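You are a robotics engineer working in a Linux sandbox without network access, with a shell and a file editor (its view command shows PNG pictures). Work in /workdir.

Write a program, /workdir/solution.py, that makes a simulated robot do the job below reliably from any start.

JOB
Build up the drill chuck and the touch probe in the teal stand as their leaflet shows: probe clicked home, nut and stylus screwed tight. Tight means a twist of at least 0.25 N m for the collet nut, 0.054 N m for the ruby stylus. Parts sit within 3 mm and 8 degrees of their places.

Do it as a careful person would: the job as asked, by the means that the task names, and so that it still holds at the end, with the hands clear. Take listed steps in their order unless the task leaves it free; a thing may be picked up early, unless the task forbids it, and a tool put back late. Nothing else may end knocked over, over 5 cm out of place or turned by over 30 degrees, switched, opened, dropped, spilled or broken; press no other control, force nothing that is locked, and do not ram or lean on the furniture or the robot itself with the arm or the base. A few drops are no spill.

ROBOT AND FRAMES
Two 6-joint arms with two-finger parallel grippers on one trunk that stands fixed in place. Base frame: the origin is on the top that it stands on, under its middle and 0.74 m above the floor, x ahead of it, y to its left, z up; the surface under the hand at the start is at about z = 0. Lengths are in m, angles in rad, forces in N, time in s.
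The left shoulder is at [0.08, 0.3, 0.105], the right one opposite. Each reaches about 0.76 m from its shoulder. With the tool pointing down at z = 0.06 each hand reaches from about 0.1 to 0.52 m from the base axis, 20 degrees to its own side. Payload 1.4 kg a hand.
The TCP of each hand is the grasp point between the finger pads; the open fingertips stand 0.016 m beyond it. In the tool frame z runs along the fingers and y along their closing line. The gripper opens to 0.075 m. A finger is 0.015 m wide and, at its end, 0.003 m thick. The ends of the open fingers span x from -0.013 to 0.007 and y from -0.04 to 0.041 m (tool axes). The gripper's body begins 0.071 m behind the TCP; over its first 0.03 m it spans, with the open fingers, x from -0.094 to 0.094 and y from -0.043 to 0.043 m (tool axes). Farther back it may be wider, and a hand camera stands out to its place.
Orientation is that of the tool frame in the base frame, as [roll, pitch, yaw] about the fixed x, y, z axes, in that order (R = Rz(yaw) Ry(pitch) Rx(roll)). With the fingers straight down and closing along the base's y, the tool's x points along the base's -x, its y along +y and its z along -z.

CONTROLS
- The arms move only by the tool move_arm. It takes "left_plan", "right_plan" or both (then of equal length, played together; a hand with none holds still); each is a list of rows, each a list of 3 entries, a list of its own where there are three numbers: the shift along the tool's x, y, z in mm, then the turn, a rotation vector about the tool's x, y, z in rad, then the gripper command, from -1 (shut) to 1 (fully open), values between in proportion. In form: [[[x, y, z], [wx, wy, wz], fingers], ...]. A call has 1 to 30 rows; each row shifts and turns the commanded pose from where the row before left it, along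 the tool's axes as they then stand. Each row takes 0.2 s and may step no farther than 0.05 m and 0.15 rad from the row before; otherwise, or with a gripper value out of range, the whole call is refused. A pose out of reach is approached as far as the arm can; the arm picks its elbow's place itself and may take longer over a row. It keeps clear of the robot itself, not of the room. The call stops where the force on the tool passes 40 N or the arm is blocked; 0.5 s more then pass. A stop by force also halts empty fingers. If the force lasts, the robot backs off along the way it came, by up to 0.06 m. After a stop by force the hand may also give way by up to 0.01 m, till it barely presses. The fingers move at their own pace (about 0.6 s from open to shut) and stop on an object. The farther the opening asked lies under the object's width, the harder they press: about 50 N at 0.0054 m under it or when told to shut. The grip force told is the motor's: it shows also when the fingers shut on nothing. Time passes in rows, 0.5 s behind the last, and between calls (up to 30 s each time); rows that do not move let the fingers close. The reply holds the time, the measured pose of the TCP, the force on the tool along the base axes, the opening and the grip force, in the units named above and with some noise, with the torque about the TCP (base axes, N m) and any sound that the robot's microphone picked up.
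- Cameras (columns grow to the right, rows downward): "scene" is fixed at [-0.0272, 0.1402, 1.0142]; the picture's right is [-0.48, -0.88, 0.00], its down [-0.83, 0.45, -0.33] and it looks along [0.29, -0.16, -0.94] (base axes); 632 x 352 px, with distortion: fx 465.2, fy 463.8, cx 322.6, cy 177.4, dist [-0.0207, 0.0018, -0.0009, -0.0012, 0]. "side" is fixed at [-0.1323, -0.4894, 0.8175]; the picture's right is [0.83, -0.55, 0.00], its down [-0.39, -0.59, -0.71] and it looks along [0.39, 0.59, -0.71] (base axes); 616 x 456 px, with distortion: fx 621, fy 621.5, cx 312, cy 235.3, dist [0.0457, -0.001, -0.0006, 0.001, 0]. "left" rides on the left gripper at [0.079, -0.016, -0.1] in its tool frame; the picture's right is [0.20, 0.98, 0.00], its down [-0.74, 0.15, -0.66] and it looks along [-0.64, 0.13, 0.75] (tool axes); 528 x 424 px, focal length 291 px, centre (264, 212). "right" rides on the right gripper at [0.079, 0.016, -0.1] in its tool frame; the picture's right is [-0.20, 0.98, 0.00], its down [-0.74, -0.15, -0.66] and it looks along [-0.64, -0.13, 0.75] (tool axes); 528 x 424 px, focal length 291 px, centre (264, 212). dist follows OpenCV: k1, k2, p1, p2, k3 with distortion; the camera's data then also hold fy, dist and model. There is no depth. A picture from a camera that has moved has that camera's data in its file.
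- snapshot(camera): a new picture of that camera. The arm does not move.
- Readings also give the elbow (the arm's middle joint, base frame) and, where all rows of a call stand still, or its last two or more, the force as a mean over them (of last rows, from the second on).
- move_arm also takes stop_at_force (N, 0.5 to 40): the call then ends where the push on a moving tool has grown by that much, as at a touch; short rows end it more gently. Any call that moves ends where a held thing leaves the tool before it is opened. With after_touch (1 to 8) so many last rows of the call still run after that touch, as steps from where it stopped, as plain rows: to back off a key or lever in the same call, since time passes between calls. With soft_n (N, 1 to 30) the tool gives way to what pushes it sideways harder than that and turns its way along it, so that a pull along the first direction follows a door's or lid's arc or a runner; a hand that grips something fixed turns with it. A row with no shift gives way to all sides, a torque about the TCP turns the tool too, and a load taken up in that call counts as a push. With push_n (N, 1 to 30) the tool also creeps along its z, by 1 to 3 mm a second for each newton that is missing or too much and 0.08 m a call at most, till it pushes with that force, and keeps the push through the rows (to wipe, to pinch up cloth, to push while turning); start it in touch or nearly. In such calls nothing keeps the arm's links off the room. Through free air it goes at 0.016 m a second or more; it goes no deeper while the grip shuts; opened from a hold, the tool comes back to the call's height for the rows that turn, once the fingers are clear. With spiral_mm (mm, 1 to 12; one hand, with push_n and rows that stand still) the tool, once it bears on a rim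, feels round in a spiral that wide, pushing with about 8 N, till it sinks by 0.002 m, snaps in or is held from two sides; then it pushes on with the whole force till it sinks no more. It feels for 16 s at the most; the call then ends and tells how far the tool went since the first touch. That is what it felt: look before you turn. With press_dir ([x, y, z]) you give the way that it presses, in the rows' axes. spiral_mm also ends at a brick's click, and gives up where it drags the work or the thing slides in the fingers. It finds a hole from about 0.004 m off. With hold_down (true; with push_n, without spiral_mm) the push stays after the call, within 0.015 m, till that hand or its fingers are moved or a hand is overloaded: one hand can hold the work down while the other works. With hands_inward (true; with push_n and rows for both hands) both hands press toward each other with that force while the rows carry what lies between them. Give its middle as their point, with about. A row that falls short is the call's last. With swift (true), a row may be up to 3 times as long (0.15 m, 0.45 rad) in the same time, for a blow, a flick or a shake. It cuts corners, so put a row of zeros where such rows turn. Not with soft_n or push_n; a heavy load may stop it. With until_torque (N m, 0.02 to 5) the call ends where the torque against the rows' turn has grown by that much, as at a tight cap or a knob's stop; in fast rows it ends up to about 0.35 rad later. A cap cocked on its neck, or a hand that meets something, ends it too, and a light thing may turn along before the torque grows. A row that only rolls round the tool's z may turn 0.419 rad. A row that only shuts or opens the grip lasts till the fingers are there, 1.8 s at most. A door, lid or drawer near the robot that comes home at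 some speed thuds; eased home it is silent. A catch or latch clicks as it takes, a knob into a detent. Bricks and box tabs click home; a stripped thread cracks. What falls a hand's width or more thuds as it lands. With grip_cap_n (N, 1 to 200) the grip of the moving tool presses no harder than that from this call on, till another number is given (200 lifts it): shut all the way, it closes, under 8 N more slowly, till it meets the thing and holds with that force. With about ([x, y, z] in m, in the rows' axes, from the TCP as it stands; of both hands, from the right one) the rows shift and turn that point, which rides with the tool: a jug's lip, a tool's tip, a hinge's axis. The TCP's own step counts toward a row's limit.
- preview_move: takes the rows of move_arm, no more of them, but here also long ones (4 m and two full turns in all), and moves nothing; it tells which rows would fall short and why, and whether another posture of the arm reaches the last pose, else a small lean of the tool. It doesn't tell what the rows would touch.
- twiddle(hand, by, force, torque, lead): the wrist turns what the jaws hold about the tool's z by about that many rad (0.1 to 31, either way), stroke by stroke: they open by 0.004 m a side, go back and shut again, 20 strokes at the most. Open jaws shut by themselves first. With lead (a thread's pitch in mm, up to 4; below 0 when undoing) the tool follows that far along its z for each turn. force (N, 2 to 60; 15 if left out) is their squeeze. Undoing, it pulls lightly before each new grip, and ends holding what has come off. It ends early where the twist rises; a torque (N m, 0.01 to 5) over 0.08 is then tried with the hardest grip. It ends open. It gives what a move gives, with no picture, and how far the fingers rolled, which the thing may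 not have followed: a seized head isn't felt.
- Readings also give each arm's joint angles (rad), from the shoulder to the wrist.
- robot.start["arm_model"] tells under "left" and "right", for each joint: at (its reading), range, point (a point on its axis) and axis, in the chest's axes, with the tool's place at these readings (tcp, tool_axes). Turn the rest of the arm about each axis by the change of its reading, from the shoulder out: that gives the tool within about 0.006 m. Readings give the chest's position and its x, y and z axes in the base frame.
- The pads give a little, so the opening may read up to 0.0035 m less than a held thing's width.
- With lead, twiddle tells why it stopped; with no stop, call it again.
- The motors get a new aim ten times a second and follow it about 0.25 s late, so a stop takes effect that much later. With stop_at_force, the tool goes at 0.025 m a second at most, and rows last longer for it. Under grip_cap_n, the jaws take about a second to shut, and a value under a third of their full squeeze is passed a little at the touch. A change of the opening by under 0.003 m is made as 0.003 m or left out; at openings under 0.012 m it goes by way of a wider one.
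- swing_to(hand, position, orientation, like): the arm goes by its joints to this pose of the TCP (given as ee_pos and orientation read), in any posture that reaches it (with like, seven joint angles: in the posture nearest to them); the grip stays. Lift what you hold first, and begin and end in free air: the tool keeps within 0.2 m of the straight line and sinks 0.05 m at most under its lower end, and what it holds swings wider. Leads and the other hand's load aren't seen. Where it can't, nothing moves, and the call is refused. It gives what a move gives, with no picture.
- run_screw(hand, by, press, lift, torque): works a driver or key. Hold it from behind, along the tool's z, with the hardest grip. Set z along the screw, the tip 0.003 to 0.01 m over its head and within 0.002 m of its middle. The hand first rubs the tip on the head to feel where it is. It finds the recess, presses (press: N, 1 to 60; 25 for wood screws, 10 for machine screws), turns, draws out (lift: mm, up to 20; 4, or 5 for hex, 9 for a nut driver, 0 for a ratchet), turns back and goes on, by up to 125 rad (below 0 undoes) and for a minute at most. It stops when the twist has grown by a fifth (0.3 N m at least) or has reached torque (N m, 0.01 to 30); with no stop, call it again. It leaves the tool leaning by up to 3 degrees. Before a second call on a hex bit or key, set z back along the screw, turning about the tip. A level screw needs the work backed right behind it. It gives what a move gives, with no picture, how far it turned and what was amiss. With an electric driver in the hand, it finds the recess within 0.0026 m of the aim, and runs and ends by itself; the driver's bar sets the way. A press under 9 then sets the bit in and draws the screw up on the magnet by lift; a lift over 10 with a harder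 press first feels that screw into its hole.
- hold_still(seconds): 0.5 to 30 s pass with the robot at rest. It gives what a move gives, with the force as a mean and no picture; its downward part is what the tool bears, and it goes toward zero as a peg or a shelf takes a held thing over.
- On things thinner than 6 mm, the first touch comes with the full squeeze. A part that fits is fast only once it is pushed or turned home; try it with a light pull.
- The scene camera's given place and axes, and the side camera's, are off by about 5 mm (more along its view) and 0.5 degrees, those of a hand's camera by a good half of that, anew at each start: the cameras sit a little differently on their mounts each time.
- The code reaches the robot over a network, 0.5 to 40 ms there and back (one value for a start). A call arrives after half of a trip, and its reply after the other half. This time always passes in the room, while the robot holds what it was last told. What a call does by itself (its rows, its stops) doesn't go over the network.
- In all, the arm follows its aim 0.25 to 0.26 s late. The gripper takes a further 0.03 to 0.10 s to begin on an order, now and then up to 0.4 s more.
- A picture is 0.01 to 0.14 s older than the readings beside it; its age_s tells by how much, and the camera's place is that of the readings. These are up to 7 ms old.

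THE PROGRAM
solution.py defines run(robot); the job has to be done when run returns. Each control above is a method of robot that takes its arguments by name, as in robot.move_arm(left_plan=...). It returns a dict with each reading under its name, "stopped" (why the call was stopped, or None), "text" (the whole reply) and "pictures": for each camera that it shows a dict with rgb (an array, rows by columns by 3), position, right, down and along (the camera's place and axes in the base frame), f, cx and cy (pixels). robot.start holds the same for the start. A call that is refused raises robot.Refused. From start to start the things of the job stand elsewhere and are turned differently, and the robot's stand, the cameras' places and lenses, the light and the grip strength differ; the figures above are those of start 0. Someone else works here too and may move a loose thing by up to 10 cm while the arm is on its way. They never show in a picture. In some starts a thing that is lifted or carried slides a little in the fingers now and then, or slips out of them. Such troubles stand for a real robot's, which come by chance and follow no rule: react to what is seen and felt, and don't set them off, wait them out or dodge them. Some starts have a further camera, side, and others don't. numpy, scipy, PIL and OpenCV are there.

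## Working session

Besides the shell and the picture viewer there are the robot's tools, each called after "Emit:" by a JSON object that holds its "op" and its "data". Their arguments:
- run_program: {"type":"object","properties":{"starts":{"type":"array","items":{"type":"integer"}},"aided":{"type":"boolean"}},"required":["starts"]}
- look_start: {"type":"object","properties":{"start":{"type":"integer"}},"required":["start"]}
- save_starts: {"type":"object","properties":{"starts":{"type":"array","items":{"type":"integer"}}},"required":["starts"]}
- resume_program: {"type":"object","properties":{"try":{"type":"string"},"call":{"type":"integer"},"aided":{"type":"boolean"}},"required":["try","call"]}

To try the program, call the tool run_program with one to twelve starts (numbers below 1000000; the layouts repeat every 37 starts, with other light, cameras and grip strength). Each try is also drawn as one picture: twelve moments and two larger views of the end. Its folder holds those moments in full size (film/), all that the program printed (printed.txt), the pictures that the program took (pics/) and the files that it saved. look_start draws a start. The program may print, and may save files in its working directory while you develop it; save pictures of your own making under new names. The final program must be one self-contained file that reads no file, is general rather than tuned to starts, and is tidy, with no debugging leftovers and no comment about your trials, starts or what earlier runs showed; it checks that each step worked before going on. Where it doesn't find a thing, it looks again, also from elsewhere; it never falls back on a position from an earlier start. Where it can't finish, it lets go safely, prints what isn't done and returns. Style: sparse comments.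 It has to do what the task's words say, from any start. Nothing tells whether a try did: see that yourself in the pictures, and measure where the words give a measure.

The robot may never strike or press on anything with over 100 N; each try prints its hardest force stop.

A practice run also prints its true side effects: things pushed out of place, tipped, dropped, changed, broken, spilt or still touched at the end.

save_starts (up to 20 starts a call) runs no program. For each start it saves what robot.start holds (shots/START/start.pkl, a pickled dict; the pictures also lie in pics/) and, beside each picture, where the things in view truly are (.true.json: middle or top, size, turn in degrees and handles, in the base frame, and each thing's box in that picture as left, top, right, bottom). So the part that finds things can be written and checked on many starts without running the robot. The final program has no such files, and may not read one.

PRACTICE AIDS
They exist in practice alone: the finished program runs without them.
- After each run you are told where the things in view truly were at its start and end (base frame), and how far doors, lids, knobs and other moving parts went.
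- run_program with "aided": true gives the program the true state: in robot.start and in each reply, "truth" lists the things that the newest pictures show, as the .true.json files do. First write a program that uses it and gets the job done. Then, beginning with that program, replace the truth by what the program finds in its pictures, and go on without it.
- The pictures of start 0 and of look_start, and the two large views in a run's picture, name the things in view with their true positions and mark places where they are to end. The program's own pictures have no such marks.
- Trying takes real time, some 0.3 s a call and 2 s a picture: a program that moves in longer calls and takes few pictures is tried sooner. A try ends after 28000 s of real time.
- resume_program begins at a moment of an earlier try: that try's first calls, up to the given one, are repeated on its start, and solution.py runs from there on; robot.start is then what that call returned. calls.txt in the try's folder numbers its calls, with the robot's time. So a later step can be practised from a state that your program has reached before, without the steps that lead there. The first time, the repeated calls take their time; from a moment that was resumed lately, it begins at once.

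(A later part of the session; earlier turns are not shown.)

```bash
cd /workdir && ls -la . src dev runs && cat build.sh && wc -l src/*.py dev/*.py
```

```text
.:
total 96
drwxr-xr-x 10 agent agent  4096 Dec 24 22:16 .
drwxr-xr-x 22 root  root   4096 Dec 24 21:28 ..
drwxr-xr-x  2 agent agent  4096 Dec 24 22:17 __pycache__
-rwxr-xr-x  1 agent agent   200 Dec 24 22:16 build.sh
drwxr-xr-x  2 agent agent  4096 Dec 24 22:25 dev
drwxr-xr-x  2 agent agent  4096 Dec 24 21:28 pics
drwxr-xr-x 26 agent agent  4096 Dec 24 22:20 runs
drwxr-xr-x 42 agent agent  4096 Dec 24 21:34 shots
-rw-r--r--  1 agent agent 45819 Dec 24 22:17 solution.py
drwxr-xr-x  2 agent agent  4096 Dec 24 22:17 src
drwxr-xr-x  3 agent agent  4096 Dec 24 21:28 start0
drwxr-xr-x  2 agent agent  4096 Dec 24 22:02 tmp

dev:
total 712
drwxr-xr-x  2 agent agent   4096 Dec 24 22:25 .
drwxr-xr-x 10 agent agent   4096 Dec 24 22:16 ..
-rw-r--r--  1 agent agent 425904 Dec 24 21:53 D.pkl
-rw-r--r--  1 agent agent  67649 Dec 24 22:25 D2.pkl
-rw-r--r--  1 agent agent   1025 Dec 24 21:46 G.pkl
-rw-r--r--  1 agent agent   1055 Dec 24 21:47 G2.pkl
-rw-r--r--  1 agent agent   2800 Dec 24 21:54 armfit.py
-rw-r--r--  1 agent agent   2641 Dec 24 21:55 armfit2.py
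-rw-r--r--  1 agent agent   1426 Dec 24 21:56 closeups.py
-rw-r--r--  1 agent agent    644 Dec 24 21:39 crop.py
-rw-r--r--  1 agent agent   1245 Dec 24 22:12 dead.py
-rw-r--r--  1 agent agent   2820 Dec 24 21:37 e1.py
-rw-r--r--  1 agent agent   3097 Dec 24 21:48 e2.py
-rw-r--r--  1 agent agent   2849 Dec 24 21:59 e3.py
-rw-r--r--  1 agent agent   1068 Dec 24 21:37 exp_head.py
-rw-r--r--  1 agent agent   5764 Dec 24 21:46 geo_fix.py
-rw-r--r--  1 agent agent   2835 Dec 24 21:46 geo_fix2.py
-rw-r--r--  1 agent agent   5235 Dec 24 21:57 geo_parts.py
-rw-r--r--  1 agent agent   2605 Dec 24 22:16 harness.py
-rw-r--r--  1 agent agent   2535 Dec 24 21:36 kin.py
-rw-r--r--  1 agent agent    880 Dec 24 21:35 kin0.py
-rw-r--r--  1 agent agent   1588 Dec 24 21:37 kinlib.py
-rw-r--r--  1 agent agent  77963 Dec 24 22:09 layouts.pkl
-rw-r--r--  1 agent agent    484 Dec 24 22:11 leaf.py
-rw-r--r--  1 agent agent   1253 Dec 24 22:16 lib.py
-rw-r--r--  1 agent agent    999 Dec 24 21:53 mkD.py
-rw-r--r--  1 agent agent    644 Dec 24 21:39 mont.py
-rw-r--r--  1 agent agent    697 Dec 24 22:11 ortho0.py
-rw-r--r--  1 agent agent    983 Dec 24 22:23 recal.py
-rw-r--r--  1 agent agent   1299 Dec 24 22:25 resid.py
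-rw-r--r--  1 agent agent   1396 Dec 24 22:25 resid2.py
-rw-r--r--  1 agent agent    831 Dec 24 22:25 resid3.py
-rw-r--r--  1 agent agent   1514 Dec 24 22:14 scenefit.py
-rw-r--r--  1 agent agent   2104 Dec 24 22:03 shape.py
-rw-r--r--  1 agent agent   1287 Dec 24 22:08 shape2.py
-rw-r--r--  1 agent agent   5312 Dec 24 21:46 vis0.py
-rw-r--r--  1 agent agent    586 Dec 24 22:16 x1.py

runs:
total 104
drwxr-xr-x 26 agent agent 4096 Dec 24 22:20 .
drwxr-xr-x 10 agent agent 4096 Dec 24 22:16 ..
drwxr-xr-x  3 agent agent 4096 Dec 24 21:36 003_start14
drwxr-xr-x  4 agent agent 4096 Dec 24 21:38 004_start0
drwxr-xr-x  4 agent agent 4096 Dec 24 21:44 005_start0
drwxr-xr-x  4 agent agent 4096 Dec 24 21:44 005_start4
drwxr-xr-x  4 agent agent 4096 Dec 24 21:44 005_start7
drwxr-xr-x  4 agent agent 4096 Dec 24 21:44 005_start9
drwxr-xr-x  4 agent agent 4096 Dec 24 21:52 006_start0
drwxr-xr-x  4 agent agent 4096 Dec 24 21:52 006_start7
drwxr-xr-x  4 agent agent 4096 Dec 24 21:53 006_start9
drwxr-xr-x  4 agent agent 4096 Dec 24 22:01 007_start9
drwxr-xr-x  4 agent agent 4096 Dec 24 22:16 008_start0
drwxr-xr-x  4 agent agent 4096 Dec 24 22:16 008_start14
drwxr-xr-x  4 agent agent 4096 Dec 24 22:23 009_start0
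drwxr-xr-x  4 agent agent 4096 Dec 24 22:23 009_start14
drwxr-xr-x  4 agent agent 4096 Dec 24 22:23 010_start1
drwxr-xr-x  4 agent agent 4096 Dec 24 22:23 010_start10
drwxr-xr-x  4 agent agent 4096 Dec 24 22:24 010_start16
drwxr-xr-x  4 agent agent 4096 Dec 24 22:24 010_start22
drwxr-xr-x  4 agent agent 4096 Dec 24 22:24 010_start27
drwxr-xr-x  4 agent agent 4096 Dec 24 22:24 010_start29
drwxr-xr-x  4 agent agent 4096 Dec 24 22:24 010_start3
drwxr-xr-x  4 agent agent 4096 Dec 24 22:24 010_start31
drwxr-xr-x  4 agent agent 4096 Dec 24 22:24 010_start4
drwxr-xr-x  4 agent agent 4096 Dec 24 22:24 010_start9

src:
total 64
drwxr-xr-x  2 agent agent 4096 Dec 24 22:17 .
drwxr-xr-x 10 agent agent 4096 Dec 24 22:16 ..
-rw-r--r--  1 agent agent 5909 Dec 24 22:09 a_geom.py
-rw-r--r--  1 agent agent 7638 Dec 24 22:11 b_model.py
-rw-r--r--  1 agent agent 8669 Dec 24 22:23 c_view.py
-rw-r--r--  1 agent agent 6256 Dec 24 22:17 d_arm.py
-rw-r--r--  1 agent agent 8400 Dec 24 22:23 e_cell.py
-rw-r--r--  1 agent agent 5509 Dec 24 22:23 f_survey.py
#!/bin/bash
cd /workdir
if [ -n "$1" ]; then cat src/[a-z]_*.py dev/harness.py dev/$1.py > solution.py; else cat src/[a-z]_*.py > solution.py; fi
python -m py_compile solution.py && wc -l solution.py
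   160 src/a_geom.py
   153 src/b_model.py
   166 src/c_view.py
   128 src/d_arm.py
   173 src/e_cell.py
    98 src/f_survey.py
    49 dev/armfit.py
    48 dev/armfit2.py
    22 dev/closeups.py
    11 dev/crop.py
    17 dev/dead.py
    49 dev/e1.py
    54 dev/e2.py
    51 dev/e3.py
    23 dev/exp_head.py
    95 dev/geo_fix.py
    45 dev/geo_fix2.py
    73 dev/geo_parts.py
    50 dev/harness.py
    54 dev/kin.py
    19 dev/kin0.py
    37 dev/kinlib.py
     8 dev/leaf.py
    17 dev/lib.py
    14 dev/mkD.py
    11 dev/mont.py
    13 dev/ortho0.py
    15 dev/recal.py
    20 dev/resid.py
    21 dev/resid2.py
    11 dev/resid3.py
    20 dev/scenefit.py
    34 dev/shape.py
    20 dev/shape2.py
    92 dev/vis0.py
    12 dev/x1.py
  1883 total
```

```bash
cd /workdir && cat src/a_geom.py src/b_model.py
```

```text
"""Builds up the drill chuck and the touch probe in the teal stand.

Everything is reckoned in the frame of the teal stand (origin under its middle, DRILL socket at +y).
The hand cameras measure the stands' edges, which calibrates the arms and places each picture.
"""
import cv2
import numpy as np
from numpy.linalg import inv, norm
from scipy.spatial.transform import Rotation

PI = np.pi
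MM = 0.001
X, Y, Z = np.eye(3)


class Trouble(Exception):
    pass


# ---------------------------------------------------------------- geometry

def unit(v):
    return v / np.maximum(norm(v, axis=-1, keepdims=True), 1e-12)


def pose(shift=(0, 0, 0), turn=(0, 0, 0)):
    shift, turn = np.broadcast_arrays(np.asarray(shift, float), np.asarray(turn, float))
    T = np.zeros(shift.shape[:-1] + (4, 4))
    T[..., :3, :3] = Rotation.from_rotvec(turn.reshape(-1, 3).copy()).as_matrix().reshape(shift.shape + (3,))
    T[..., :3, 3] = shift
    T[..., 3, 3] = 1
    return T


def spin(axis, angle):
    return pose(turn=np.asarray(angle, float)[..., None] * axis)


def frame(origin, z, x=(1, 0.013, 0.007)):
    z = unit(np.asarray(z, float))
    y = unit(np.cross(z, x))
    T = np.zeros(np.broadcast_shapes(np.shape(origin), y.shape)[:-1] + (4, 4))
    T[..., :3, 0], T[..., :3, 1], T[..., :3, 2], T[..., :3, 3] = np.cross(y, z), y, z, origin
    T[..., 3, 3] = 1
    return T


def carry(T, points):
    return points @ T[..., :3, :3].swapaxes(-1, -2) + T[..., None, :3, 3]


def rotvec(T):
    return Rotation.from_matrix(T[..., :3, :3].reshape(-1, 3, 3)).as_rotvec().reshape(T.shape[:-2] + (3,))


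def gap(A, B):
    """Shift and turn, in world axes, that lead from pose A to pose B."""
    return np.concatenate([B[..., :3, 3] - A[..., :3, 3], rotvec(B @ inv(A))], -1)


def nudge(T, step):
    out = pose(turn=step[..., 3:]) @ T
    out[..., :3, 3] = T[..., :3, 3] + step[..., :3]
    return out


def glide(A, B, n):
    return nudge(A, np.linspace(0, 1, n + 1)[1:, None] * gap(A, B))


def tilt(T):
    return np.arccos(np.clip(T[..., 2, 2], -1, 1))


def grid(*axes):
    return np.stack(np.meshgrid(*axes, indexing="ij"), -1).reshape(-1, len(axes))


# ---------------------------------------------------------------- the arm's build

JOINT_AT = np.array([[0, 0, 0], [20, 0, 0], [0, 0, 264], [245, 0, 60], [0, 0, -74], [0, 0, 0]]) * MM
JOINT_AXIS = np.array([Z, Y, Y, Y, X, Z])
LOW = np.array([-2.5, -1.5, -1.25, -3.07, -1.5, -2.03])
HIGH = np.array([2.5, 2.02, 1.45, -0.07, 1.5, 2.03])
FLANGE = pose([-0.044, 0, -0.1663], PI * Y)
LINK_MASS = [(1, 1.47, (0, 0, 0.13)), (2, 0.98, (0.12, 0, 0.054)), (3, 0.47, (0, 0, -0.058)), (5, 0.7, (0, 0, -0.07))]
FULL_OPEN = 0.075


def chain(q):
    """Frames of the six links and of the tool, from the shoulder."""
    steps = pose(JOINT_AT, q[..., None] * JOINT_AXIS)
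    frames = [steps[..., 0, :, :]]
    for j in range(1, 6):
        frames.append(frames[-1] @ steps[..., j, :, :])
    return frames + [frames[-1] @ FLANGE]


def joints_for(T):
    """Joint angles for tool poses given from the shoulder; NaN where out of reach."""
    H = T @ inv(FLANGE)
    x, y, z = np.moveaxis(H[..., :3, 3], -1, 0)
    heading = np.arctan2(y, x)
    M = spin(Z, -heading) @ H
    pitch = np.arctan2(M[..., 0, 2], M[..., 2, 2])
    u, v = np.hypot(x, y) - 0.02 + 0.074 * np.sin(pitch), z + 0.074 * np.cos(pitch)
    upper, fore = 0.264, np.hypot(0.245, 0.06)
    with np.errstate(invalid="ignore"):
        bend = np.arccos((u * u + v * v - upper ** 2 - fore ** 2) / (2 * upper * fore))
    shoulder = np.arctan2(u, v) - np.arctan2(fore * np.sin(bend), upper + fore * np.cos(bend))
    elbow = bend + np.arctan2(0.06, 0.245) - PI / 2
    return np.stack([heading, shoulder, elbow, pitch - shoulder - elbow, -np.arcsin(np.clip(M[..., 1, 2], -1, 1)),
                     np.arctan2(M[..., 1, 0], M[..., 1, 1])], -1)


def slack(q):
    return np.nan_to_num(np.minimum(q - LOW, HIGH - q).min(-1), nan=-1)


def weight_torque(frames, weights):
    torque = np.zeros(frames[0].shape[:-2] + (6,))
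    for link, mass, centre in weights:
        at = carry(frames[link], np.array([centre]))[..., 0, :]
        for j in range(1, min(link, 5) + 1):
            lever = np.cross(at - frames[j][..., :3, 3], -9.81 * mass * Z)
            torque[..., j] += (lever * (frames[j][..., :3, :3] @ JOINT_AXIS[j])).sum(-1)
    return torque


def beads(a, b, n):
    return np.linspace(a, b, n) * MM


def finger_balls():
    """Balls (x, y, z, radius) that fill a finger whose pad lies in the plane y = 0."""
    rows = []
    for z, back, front, thick, n in [(14, -4, 5, 4, 4), (10, -9, 5, 5, 4), (5, -14, 5, 7, 4), (-1, -19, 4, 9, 4),
                                     (-8, -24, 4, 11, 4), (-17, -30, 3, 14, 4), (-28, -38, 1, 18, 4),
                                     (-41, -52, -1, 23, 4), (-57, -80, -4, 31, 6)]:
        rows.append(beads([back, thick / 2, z, thick / 2], [front, thick / 2, z, thick / 2], n))
    return np.vstack(rows)


FINGER = finger_balls()
PALM = np.vstack([beads([x, -34, z, 15], [x, 34, z, 15], 5) for x, z in ((-82, -74), (-58, -74), (-34, -77), (-12, -80))]
                 + [beads([-44, 0, -100, 30], [-44, 0, -166, 32], 4), beads([-80, 0, -95, 20], [-80, 0, -105, 20], 1)])
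LINK_BALLS = {0: beads([0, 0, -70, 55], [10, 0, 0, 58], 2), 1: beads([0, 0, 50, 42], [0, 0, 264, 52], 6),
              2: beads([20, 0, 55, 48], [245, 0, 60, 42], 7),
              3: np.vstack([beads([60, 0, -74, 42], [45, 0, -25, 38], 2)])}


def hand_balls(opening, side):
    finger = FINGER + [0, opening / 2, 0, 0]
    camera = np.vstack([beads([-10, 0, -120, 9], [66, -15 * side, -114, 9], 7), beads([84, -17 * side, -108, 21], 0, 1)])
    return np.vstack([finger, finger * [1, -1, 1, 1], PALM, camera])


def moved_balls(T, balls):
    centres = carry(T, balls[:, :3])
    return np.concatenate([centres, np.broadcast_to(balls[:, 3:], centres.shape[:-1] + (1,))], -1)


# ---------------------------------------------------------------- the things

def line(a, b, n):
    """Edge samples: rows of place and direction."""
    a, b = np.array(a, float), np.array(b, float)
    return np.hstack([a + (b - a) * ((np.arange(n) + 0.5) / n)[:, None], np.tile(unit(b - a), (n, 1))])


def circle(x, y, z, r, n):
    a = (np.arange(n) + 0.5) * 2 * PI / n
    return np.column_stack([x + r * np.cos(a), y + r * np.sin(a), z + 0 * a, -np.sin(a), np.cos(a), 0 * a])


def outline(corners, pitch):
    corners = np.array(corners, float)
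    return np.vstack([line(a, b, max(3, int(norm(b - a) / pitch))) for a, b in zip(corners, np.roll(corners, -1, 0))])


class Solid:
    """Boxes (low corner, high corner) and upright cones (x, y, z0, z1, r0, r1) at a pose T."""

    def __init__(self, boxes=(), cones=(), T=None, edges=None):
        self.boxes = np.reshape(boxes, (-1, 2, 3)) * MM
        self.cones = np.reshape(cones, (-1, 6)) * MM
        self.T = np.eye(4) if T is None else T
        self.own_edges = None if edges is None else edges * [MM, MM, MM, 1, 1, 1]
        corners = [self.boxes.reshape(-1, 3)]
        for x, y, z0, z1, r0, r1 in self.cones:
            r = max(r0, r1)
            corners.append([[x - r, y - r, z0], [x + r, y + r, z1]])
        corners = np.vstack(corners)
        self.bounds = corners.min(0), corners.max(0)

    def edges(self, eye):
        return self.own_edges

    def distance(self, points, near=0.08):
        p = carry(inv(self.T), points)
        low, high = self.bounds
        out = norm(np.maximum(np.abs(p - (low + high) / 2) - (high - low) / 2, 0), axis=-1)
        close = out < near
        p, best = p[close], np.inf
        for low, high in self.boxes:
            d = np.abs(p - (low + high) / 2) - (high - low) / 2
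            best = np.minimum(best, norm(np.maximum(d, 0), axis=-1) + np.minimum(d.max(-1), 0))
        for x, y, z0, z1, r0, r1 in self.cones:
            side = np.hypot(p[:, 0] - x, p[:, 1] - y) - np.interp(p[:, 2], [z0, z1], [r0, r1])
            end = np.maximum(z0 - p[:, 2], p[:, 2] - z1)
            best = np.minimum(best, np.hypot(np.maximum(side, 0), np.maximum(end, 0)) + np.minimum(np.maximum(side, end), 0))
        out[close] = best
        return out

    def hides(self, points, eye, skin=3e-4):
        back = inv(self.T)
        p = carry(back, points)
        d = carry(back, eye[None]) - p
        d = np.where(np.abs(d) < 1e-9, 1e-9, d)

        def crosses(low, high):
            a, b = (low - p) / d, (high - p) / d
            return np.maximum(np.minimum(a, b).max(1), 0) < np.minimum(np.maximum(a, b).min(1), 1)

        close = crosses(*self.bounds)
        p, d = p[close], d[close]
        hit = np.zeros(len(p), bool)
        for low, high in self.boxes if len(p) else ():
            hit |= crosses(low + skin, high - skin)
        for x, y, z0, z1, r0, r1 in self.cones if len(p) else ():
            a, b = (z0 + skin - p[:, 2]) / d[:, 2], (z1 - skin - p[:, 2]) / d[:, 2]
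            t0, t1 = np.maximum(np.minimum(a, b), 0), np.minimum(np.maximum(a, b), 1)
            slope = (r1 - r0) / (z1 - z0)
            u, v, r, dr = p[:, 0] - x, p[:, 1] - y, r0 - skin + slope * (p[:, 2] - z0), slope * d[:, 2]
            A, B, C = d[:, 0] ** 2 + d[:, 1] ** 2 - dr * dr, u * d[:, 0] + v * d[:, 1] - r * dr, u * u + v * v - r * r
            t = np.array([t0, t1, np.clip(-B / np.maximum(A, 1e-12), t0, t1)])
            hit |= (t0 < t1) & (((A * t + 2 * B) * t + C).min(0) < 0)
        close[close] = hit
        return close


SOCKET_Y, SOCKET_TOP, KEY_HEIGHT = 0.0472, 0.080, 0.010
PLATE = np.array([5.2, -180.8, 90, 55, 19.7])


def make_stands():
    """The teal stand with the grey stand and the plate that are screwed down beside it."""
    edges, boxes, cones = [], [], []

    def block(x, y, dx, dy, z0, z1, pitch=7):
        corners = [(x - dx, y - dy), (x + dx, y - dy), (x + dx, y + dy), (x - dx, y + dy)]
        boxes.append([(*corners[0], z0), (*corners[2], z1)])
        edges.append(outline([(*c, z1) for c in corners], pitch))
        edges.append(outline([(*c, z0) for c in corners], 2 * pitch))
        edges.extend(line((*c, z0), (*c, z1), 8) for c in corners if z1 - z0 > 30)

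    def ring(x, y, z0, z1, bore):
        cones.append((x, y, z0, z1, 24, 24))
        edges.extend([circle(x, y, z1, 24, 24), circle(x, y, z0, 24, 24), circle(x, y, z1, bore, 20)])

    block(0, 0, 32, 80, 7, 72)
    block(0, 0, 41.2, 94.5, 0, 7, 9)
    block(10, 175.8, 75, 30.2, 4.5, 71.7)
    block(10, 175.8, 88, 36, 0, 4.5, 11)
    block(*PLATE[:4], 0, PLATE[4])
    for k in (-1, 1):
        y = k * SOCKET_Y / MM
        ring(0, y, 72, 80, 16)
        ring(10 + k * 42.2, 175.8, 71.7, 78, 16.5)
        boxes.extend([(-8, y + j - 5.5, 79), (8, y + j + 5.5, 90)] for j in (-21.5, 21.5))
        edges.append(outline([(-32, y + a, 44.3 + b) for a, b in ((-22.2, -8.4), (22.2, -8.4), (22.2, 8.4), (-22.2, 8.4))], 6))
    edges.extend([circle(-58, -150.7, PLATE[4], 11.4, 12), circle(66.5, -180.8, PLATE[4], 10.5, 12)])
    return Solid(boxes, cones, edges=np.vstack(edges))


STEEL, DARK, BLUE, GOLD, RUBY, MAT, TEAL, ANY = range(8)
HOLDER = [(-68.4, 3, STEEL), (-66.5, 4.7, STEEL), (-62.4, 4.7, STEEL), (-61, 3, STEEL), (-48.3, 3, STEEL), (-48.3, 8.7, STEEL),
          (0, 15.9, DARK), (0, 23, DARK), (7.3, 23, DARK), (11, 19.3, DARK), (15, 23, DARK), (20, 23, DARK)]
# Turned profiles as (z, radius, material up to the next point), the bore at the top, and the mass.
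PROFILES = {
    "chuck": (HOLDER + [(20, 15.5, STEEL), (37, 15.5, STEEL), (50, 15.8, STEEL)], 12.3, 0.35),
    "shank": (HOLDER + [(20, 20, BLUE), (36, 20, BLUE)], 10, 0.35),
    "probe": ([(-12, 10, STEEL), (0, 10, STEEL), (0, 20, STEEL), (8.5, 20, DARK), (18, 20, BLUE), (34.5, 20, BLUE),
               (45, 10.8, BLUE)], 3, 0.15),
    "collet": ([(0, 9, GOLD), (25, 12.2, GOLD), (32, 12.2, GOLD)], 6.5, 0.05),
    "drill": ([(0, 6, STEEL), (44, 6, DARK), (92, 6, ANY), (96, 0.5, ANY)], 0, 0.05),
    "nut": ([(0, 20.5, DARK), (16.3, 20.5, DARK), (23, 17, ANY)], 8.2, 0.1),
    "stylus": ([(-6, 2, STEEL), (0, 2, STEEL), (0, 7, STEEL), (12, 7, STEEL), (12, 2, STEEL), (51.5, 2, RUBY),
                (53, 3.5, RUBY), (55, 4, RUBY), (57, 3.5, RUBY), (59, 1, RUBY)], 0, 0.01),
}


class Part(Solid):
    def __init__(self, name):
        rows, bore, self.mass = PROFILES[name]
        super().__init__(cones=[(0, 0, a[0], b[0], a[1], b[1]) for a, b in zip(rows, rows[1:]) if b[0] > a[0]])
        self.name, self.bore = name, bore * MM
        self.z, self.r = np.array(rows)[:, :2].T * MM
        self.material = np.array(rows)[:, 2].astype(int)
        self.balls = np.vstack([[(0, 0, z, r) for z, r in zip(np.linspace(z0, z1, n), np.linspace(r0, r1, n))]
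                                for _, _, z0, z1, r0, r1 in self.cones for n in [int((z1 - z0) / 0.008) + 2]])
        self.T = None

    def edges(self, eye):
        """Creases, and the outline as seen from eye (in the part's frame)."""
        rings = [(z, r) for z, r in zip(self.z, self.r) if r > 0.005] + [(self.z[-1], self.bore)] * (self.bore > 0)
        edges = [circle(0, 0, z, r, int(12 + r / 0.0012)) for z, r in rings]
        for _, _, z0, z1, r0, r1 in self.cones:
            c = (r0 + (r1 - r0) * (eye[2] - z0) / (z1 - z0)) / max(np.hypot(eye[0], eye[1]), 1e-6)
            for a in np.arctan2(eye[1], eye[0]) + np.arccos(c) * np.array([-1, 1]) if abs(c) < 1 else ():
                way = np.array([np.cos(a), np.sin(a), 0])
                edges.append(line(r0 * way + z0 * Z, r1 * way + z1 * Z, int((z1 - z0) / 0.0025) + 1))
        return np.vstack(edges)
```

```bash
cd /workdir && cat src/c_view.py src/d_arm.py
```

```text
# ---------------------------------------------------------------- pictures

def placed(T, edges):
    return np.hstack([carry(T, edges[:, :3]), edges[:, 3:] @ T[:3, :3].T])


def soft_weight(error, scale):
    return 1 / (1 + (error / scale) ** 2) ** 2


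class View:
    """One picture with its camera's pose T and the robot's balls that may hide things in it."""

    def __init__(self, picture, camera, T=None):
        self.camera, self.placed = camera, False
        self.rgb = np.asarray(picture["rgb"])
        self.image = cv2.GaussianBlur(self.rgb.astype(np.float32), (0, 0), 0.6)
        self.T = frame(picture["position"], picture["along"], picture["right"]) if T is None else T
        self.focal = np.array([picture["f"], picture.get("fy", picture["f"])])
        self.centre = np.array([picture["cx"], picture["cy"]]) - 0.5
        self.distortion = picture.get("dist")
        self.size = np.array(self.rgb.shape[1::-1])
        self.robot_depth = np.full(self.rgb.shape[:2], 9, np.float32)

    @property
    def eye(self):
        return self.T[:3, 3]

    def depth(self, points):
        return (points - self.eye) @ self.T[:3, 2]

    def project(self, points):
        c = (points - self.eye) @ self.T[:3, :3]
        x = np.clip(c[..., :2] / np.maximum(c[..., 2:], 1e-3), -9, 9)
        if self.distortion is not None:
            k1, k2, p1, p2, k3 = self.distortion
            r2 = np.minimum((x * x).sum(-1, keepdims=True), 2)
            x = x * (1 + r2 * (k1 + r2 * (k2 + r2 * k3))) + 2 * x[..., :1] * x[..., 1:] * [p1, p2] + (r2 + 2 * x * x) * [p2, p1]
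        return x * self.focal + self.centre

    def block_out(self, balls):
        balls = balls[self.depth(balls[:, :3]) > 1.2 * balls[:, 3]]
        balls = balls[np.argsort(-self.depth(balls[:, :3]))]
        rims = carry(frame(balls[:, :3], balls[:, :3] - self.eye), circle(0, 0, 0, 1.05, 12)[:, :3])
        rims = balls[:, None, :3] + (rims - balls[:, None, :3]) * balls[:, None, 3:]
        for rim, depth in zip(self.project(rims), self.depth(balls[:, :3])):
            cv2.fillConvexPoly(self.robot_depth, np.rint(rim).astype(np.int32), float(depth))
        self.robot_depth = cv2.erode(self.robot_depth, np.ones((7, 7)))

    def sample(self, layer, pixels):
        i = np.rint(np.clip(pixels, 0, self.size - 1)).astype(int)
        return layer[i[..., 1], i[..., 0]]

    def sees(self, points, solids):
        pixels, depth = self.project(points), self.depth(points)
        seen = (pixels > 3).all(-1) & (pixels < self.size - 4).all(-1) & (depth > 0.03) & (points[:, 2] > -0.001)
        seen &= self.sample(self.robot_depth, pixels) > depth + 0.012
        for solid in solids:
            seen[seen] = ~solid.hides(points[seen], self.eye)
        return seen

    def edges_of(self, solid, solids):
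        edges = placed(solid.T, solid.edges(carry(inv(solid.T), self.eye[None])[0]))
        return edges[self.sees(edges[:, :3], [solid] + [s for s in solids if s is not solid])]

    def crossings(self, edges):
        """Pixels of edge samples, their normals, and how many pixels a shift moves them along those."""
        points = edges[:, :3]
        pixels = self.project(points)
        slopes = np.stack([self.project(points + 1e-5 * axis) - pixels for axis in (X, Y, Z)], -1) / 1e-5
        along = unit((slopes @ edges[:, 3:, None])[..., 0])
        normals = along[:, ::-1] * [-1, 1]
        return pixels, normals, (normals[:, None] @ slopes)[:, 0]

    def offsets(self, pixels, normals, reach):
        """Distance along each normal to the likeliest colour step, and a weight for it."""
        s = np.arange(-reach - 1.5, reach + 1.6, 0.5)
        profile = 0
        for k in (-1.2, 0, 1.2):
            at = ((pixels + k * normals[:, ::-1] * [1, -1])[:, None] + s[:, None] * normals[:, None]).astype(np.float32)
            profile = profile + cv2.remap(self.image, at[..., 0], at[..., 1], cv2.INTER_CUBIC, borderMode=cv2.BORDER_REPLICATE) / 3
        step = norm(profile[:, 2:] - profile[:, :-2], axis=2)
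        s, middle = s[2:-2], step[:, 1:-1]
        score = (middle >= step[:, :-2]) * (middle > step[:, 2:]) * np.sqrt(middle) * np.exp(-(s / reach) ** 2)
        i, j = np.arange(len(pixels)), score.argmax(1)
        a, b, c = step[i, j], step[i, j + 1], step[i, j + 2]
        weight = (score[i, j] > 0) * np.clip((b - 3) / 9, 0, 1)
        return (weight > 0) * (s[j] + 0.25 * (a - c) / np.minimum(a - 2 * b + c, -1e-6)), weight

    def edge_maps(self, blur):
        """How much each pixel looks like an edge, for eight directions of its normal."""
        gx, gy = cv2.Sobel(self.image, -1, 1, 0) / 8, cv2.Sobel(self.image, -1, 0, 1) / 8
        maps = []
        for a in np.arange(8, dtype=np.float32) * np.float32(PI / 8):
            c, s = np.cos(a), np.sin(a)
            m = np.maximum(norm(gx * c + gy * s, axis=2) - 1.5 * norm(gy * c - gx * s, axis=2) - 1, 0)
            m = m / (m + 4) * (self.robot_depth > 8)
            maps.append(cv2.GaussianBlur(m, (0, 0), blur) - 0.7 * cv2.GaussianBlur(m, (0, 0), 4 * blur))
        return np.array(maps)

    def edge_score(self, maps, edges, poses):
        pixels = self.project(carry(poses, edges[:, :3]))
        along = self.project(carry(poses, edges[:, :3] + MM * edges[:, 3:])) - pixels
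        way = np.rint(np.arctan2(along[..., 0], -along[..., 1]) / (PI / 8)).astype(int) % 8
        i = np.rint(np.clip(pixels, 0, self.size - 1)).astype(int)
        return (maps[way, i[..., 1], i[..., 0]] * (np.abs(i - pixels) < 1).all(-1)).mean(-1)

    def aim_at(self, edges, spread, count, random):
        """Searches the camera's likely poses for the one that puts the edges where the picture has them."""
        coarse, fine = self.edge_maps(3.5), self.edge_maps(1.5)
        steps = random.multivariate_normal(np.zeros(6), 2 * spread, count)
        middle = edges[:, :3].mean(0) - self.eye
        for maps, size in ((coarse, 1), (coarse, 0.6), (fine, 0.3), (fine, 0.15), (fine, 0)):
            best = steps[np.argsort(-self.edge_score(maps, edges, self.T @ inv(nudge(self.T, steps))))[:40]]
            turns = size * random.normal(size=(40, 40, 3)) * 0.03
            shifts = size * random.normal(size=(40, 40, 3)) * 0.004 - np.cross(turns, middle)
            steps = np.vstack([best, (best[:, None] + np.concatenate([shifts, turns], -1)).reshape(-1, 6)])
        self.T = nudge(self.T, best[0])


def solve_edges(J, offset, weight, reach, prior, pull):
    """Robust step that brings edge samples onto the picture's edges; also its information and the share that fits."""
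    step = np.zeros(J.shape[1])
    for _ in range(6):
        w = 2 * weight * soft_weight(offset - J @ step, max(reach / 4, 0.6))
        information = J.T @ (J * w[:, None])
        step = np.linalg.solve(information + prior, J.T @ (w * offset) + prior @ pull)
    return step, information, (weight > 0.3) & (np.abs(offset - J @ step) < 1)


def place_camera(view, stands, solids, expected, spread, reaches):
    """Fits the camera's pose to the stands' edges. Returns their information and which of them fit."""
    information, fits = np.zeros((6, 6)), np.zeros(0, bool)
    for reach in reaches:
        edges = view.edges_of(stands, solids)
        if len(edges) < 25:
            return np.zeros((6, 6)), np.zeros(0, bool)
        pixels, normals, slopes = view.crossings(edges)
        J = -np.hstack([slopes, np.cross(edges[:, :3] - view.eye, slopes)])
        step, information, fits = solve_edges(J, *view.offsets(pixels, normals, reach), reach, inv(spread), gap(view.T, expected))
        view.T = nudge(view.T, step)
    return information, fits


def fit_solid(solid, views, solids, spread, reaches=(5, 3, 2, 2), pivot=0.0):
    """Fits a thing's pose to its edges; spread is the doubt in its pose, about the point pivot on its axis.

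    Returns the share of the edge samples that fit, their number, and the doubt that remains.
    """
    shift = pose(pivot * Z)
    expected = solid.T @ shift
    for reach in reaches:
        T, rows = solid.T @ shift, []
        for view in views:
            edges = view.edges_of(solid, solids)
            if len(edges):
                pixels, normals, slopes = view.crossings(edges)
                rows.append(np.column_stack([slopes, np.cross(edges[:, :3] - T[:3, 3], slopes), *view.offsets(pixels, normals, reach)]))
        if not rows:
            return 0.0, 0, spread
        rows = np.vstack(rows)
        step, information, fits = solve_edges(rows[:, :6], rows[:, 6], rows[:, 7], reach, inv(spread), gap(T, expected))
        solid.T = nudge(T, step) @ inv(shift)
    return fits.mean(), len(fits), inv(information + inv(spread))


# ---------------------------------------------------------------- one arm

# Doubt in: joint zeros, camera shift and turn, shoulder shift and turn, flex per N m, play of the first joint.
DOUBT = np.r_[[0.04] * 6, [0.003] * 3, [0.005] * 3, 0.02, 0.02, 0.005, 0.02, 0.02, 0.001, 0.001, 0.002, 0.005, 0.006, 0.002]
USUAL = np.r_[np.zeros(18), 0.0007, 0.002, 0.008, 0.01, -0.002]
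PICTURE_SCATTER = np.diag([4e-4] * 3 + [1.5e-3] * 3) ** 2
STICTION = np.array([0.003, 0.005, 0.005, 0.004, 0.005, 0.004])


class Arm:
    """Joint angles q are always as read; poses are true ones, after calibration."""

    def __init__(self, cell, name):
        self.cell, self.name = cell, name
        self.side = k = 1 if name == "left" else -1
        self.shoulder = pose([0.06, 0.3 * k, 0.105])
        self.mount = frame([0.0787, -0.0163 * k, -0.1002], [-0.6429, 0.1332 * k, 0.7543], [0.2028 * k, 0.9792, 0])
        self.errors, self.doubt = USUAL.copy(), np.diag(DOUBT ** 2)
        self.sights = []
        self.bias = np.eye(4)
        self.q, self.play = None, 0.0
        self.load, self.load_pose = None, None
        self.fingers = 1.0

    def read(self, reply):
        T = pose(reply[self.name + "_ee_pos"], Rotation.from_euler("xyz", reply[self.name + "_orientation"]).as_rotvec())
        q = joints_for(inv(self.shoulder) @ T)
        if self.q is None:
            self.aim = q
        else:
            self.play = np.clip(self.play + (q[0] - self.q[0]) / 0.002, -1, 1)
        self.q = q
        self.opening = reply[self.name + "_opening"]
        self.force = np.array(reply[self.name + "_contact_force"])
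        self.torque = np.array(reply[self.name + "_wrist_torque"])

    def strain(self, q):
        """What bends the joints: the weight on the second to fifth, and the side of its play that the first lies on."""
        weights = LINK_MASS + ([(6, self.load.mass, self.load_pose[:3, 3])] if self.load else [])
        torque = weight_torque(chain(np.nan_to_num(q)), weights)
        return np.concatenate([torque[..., 1:5], np.full(q.shape[:-1] + (1,), self.play)], -1)

    def bend(self, strain, errors):
        return errors[:6] + (errors[18:] * strain) @ np.eye(6)[[1, 2, 3, 4, 0]]

    def root(self, errors):
        return self.cell.robot_pose @ self.shoulder @ pose(errors[12:15], errors[15:18])

    def lens(self, errors=None):
        return nudge(self.mount, (self.errors if errors is None else errors)[6:12])

    def camera_model(self, q, strain, errors):
        return self.root(errors) @ chain(q + self.bend(strain, errors))[-1] @ self.lens(errors)

    def camera_slopes(self, q, strain):
        T = self.camera_model(q, strain, self.errors)
        return T, np.stack([gap(T, self.camera_model(q, strain, self.errors + e)) for e in 1e-5 * np.eye(len(DOUBT))], -1) / 1e-5

    def calibrate(self):
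        q, strain, seen, information = map(np.array, zip(*self.sights))
        weight = information @ inv(np.eye(6) + PICTURE_SCATTER @ information)
        for _ in range(2):
            T, J = self.camera_slopes(q, strain)
            miss = gap(T, seen)
            w = weight
            for _ in range(3):
                self.doubt = inv(np.einsum("nia,nij,njb->ab", J, w, J, optimize=True) + np.diag(DOUBT ** -2))
                step = self.doubt @ (np.einsum("nia,nij,nj->a", J, w, miss, optimize=True) + (USUAL - self.errors) / DOUBT ** 2)
                rest = miss - J @ step
                w = weight / (1 + np.einsum("ni,nij,nj->n", rest, weight, rest) / 25)[:, None, None]
            self.errors = self.errors + step

    def frames(self, q):
        root = self.bias @ self.root(self.errors)
        return [root @ F for F in chain(q + self.bend(self.strain(q), self.errors))]

    @property
    def tool(self):
        return self.frames(self.q)[-1]

    def solve(self, T, roughly=False):
        q = joints_for(inv(self.bias @ self.root(self.errors)) @ T)
        return q - (self.errors[:6] if roughly else self.bend(self.strain(q - self.errors[:6]), self.errors))

    def balls(self, q, opening=None):
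        """The balls of the links, and those of the hand."""
        frames = self.frames(q)
        links = np.concatenate([moved_balls(frames[j], b) for j, b in LINK_BALLS.items()], -2)
        return links, moved_balls(frames[-1], hand_balls(self.opening if opening is None else opening, self.side))

    def follow(self, path, **options):
        """Plays a list of joint aims, one row each. Returns why it stopped short, or None."""
        for i in range(0, len(path), 30):
            aims = np.vstack([self.aim, path[i:i + 30]])
            T = chain(aims)[-1]
            steps = inv(T[:-1]) @ T[1:]
            rows = [[(s[:3, 3] / MM).tolist(), w.tolist(), float(self.fingers)] for s, w in zip(steps, rotvec(steps))]
            reply = self.cell.ask("move_arm", **{self.name + "_plan": rows}, **options)
            self.aim = aims[-1]
            if reply["stopped"]:
                self.aim = self.q
                return reply["stopped"]
        return None

    def rows_through(self, corners, pace=1.0):
        """Joint aims along straight joint moves from the present aim, easing in and out."""
        corners = np.vstack([self.aim, corners])
        fine = np.vstack([corners[:1]] + [np.linspace(a, b, 21)[1:] for a, b in zip(corners, corners[1:])])
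        T = chain(fine)[-1]
        steps = gap(T[:-1], T[1:])
        length = np.maximum.reduce([norm(steps[:, :3], axis=1) / 0.03, norm(steps[:, 3:], axis=1) / 0.095,
                                    np.abs(np.diff(fine, axis=0)).max(1) / 0.12]) / pace
        length = np.r_[0, np.cumsum(length + 1e-9)]
        t = np.linspace(0, 1, int(length[-1]) + 2)[1:]
        at = length[-1] * (t - 0.4 * np.sin(2 * PI * t) / (2 * PI))
        return np.column_stack([np.interp(at, length, column) for column in fine.T])

    def settle(self, q, within=0.0005, tries=6):
        """Leads the aim on until the readings are at q."""
        goal = chain(q)[-1]
        for _ in range(tries):
            miss = gap(chain(self.q)[-1], goal)
            if max(norm(miss[:3]), 0.08 * norm(miss[3:])) < within:
                return True
            self.follow(self.rows_through([self.aim + q - self.q]))
        return False
```

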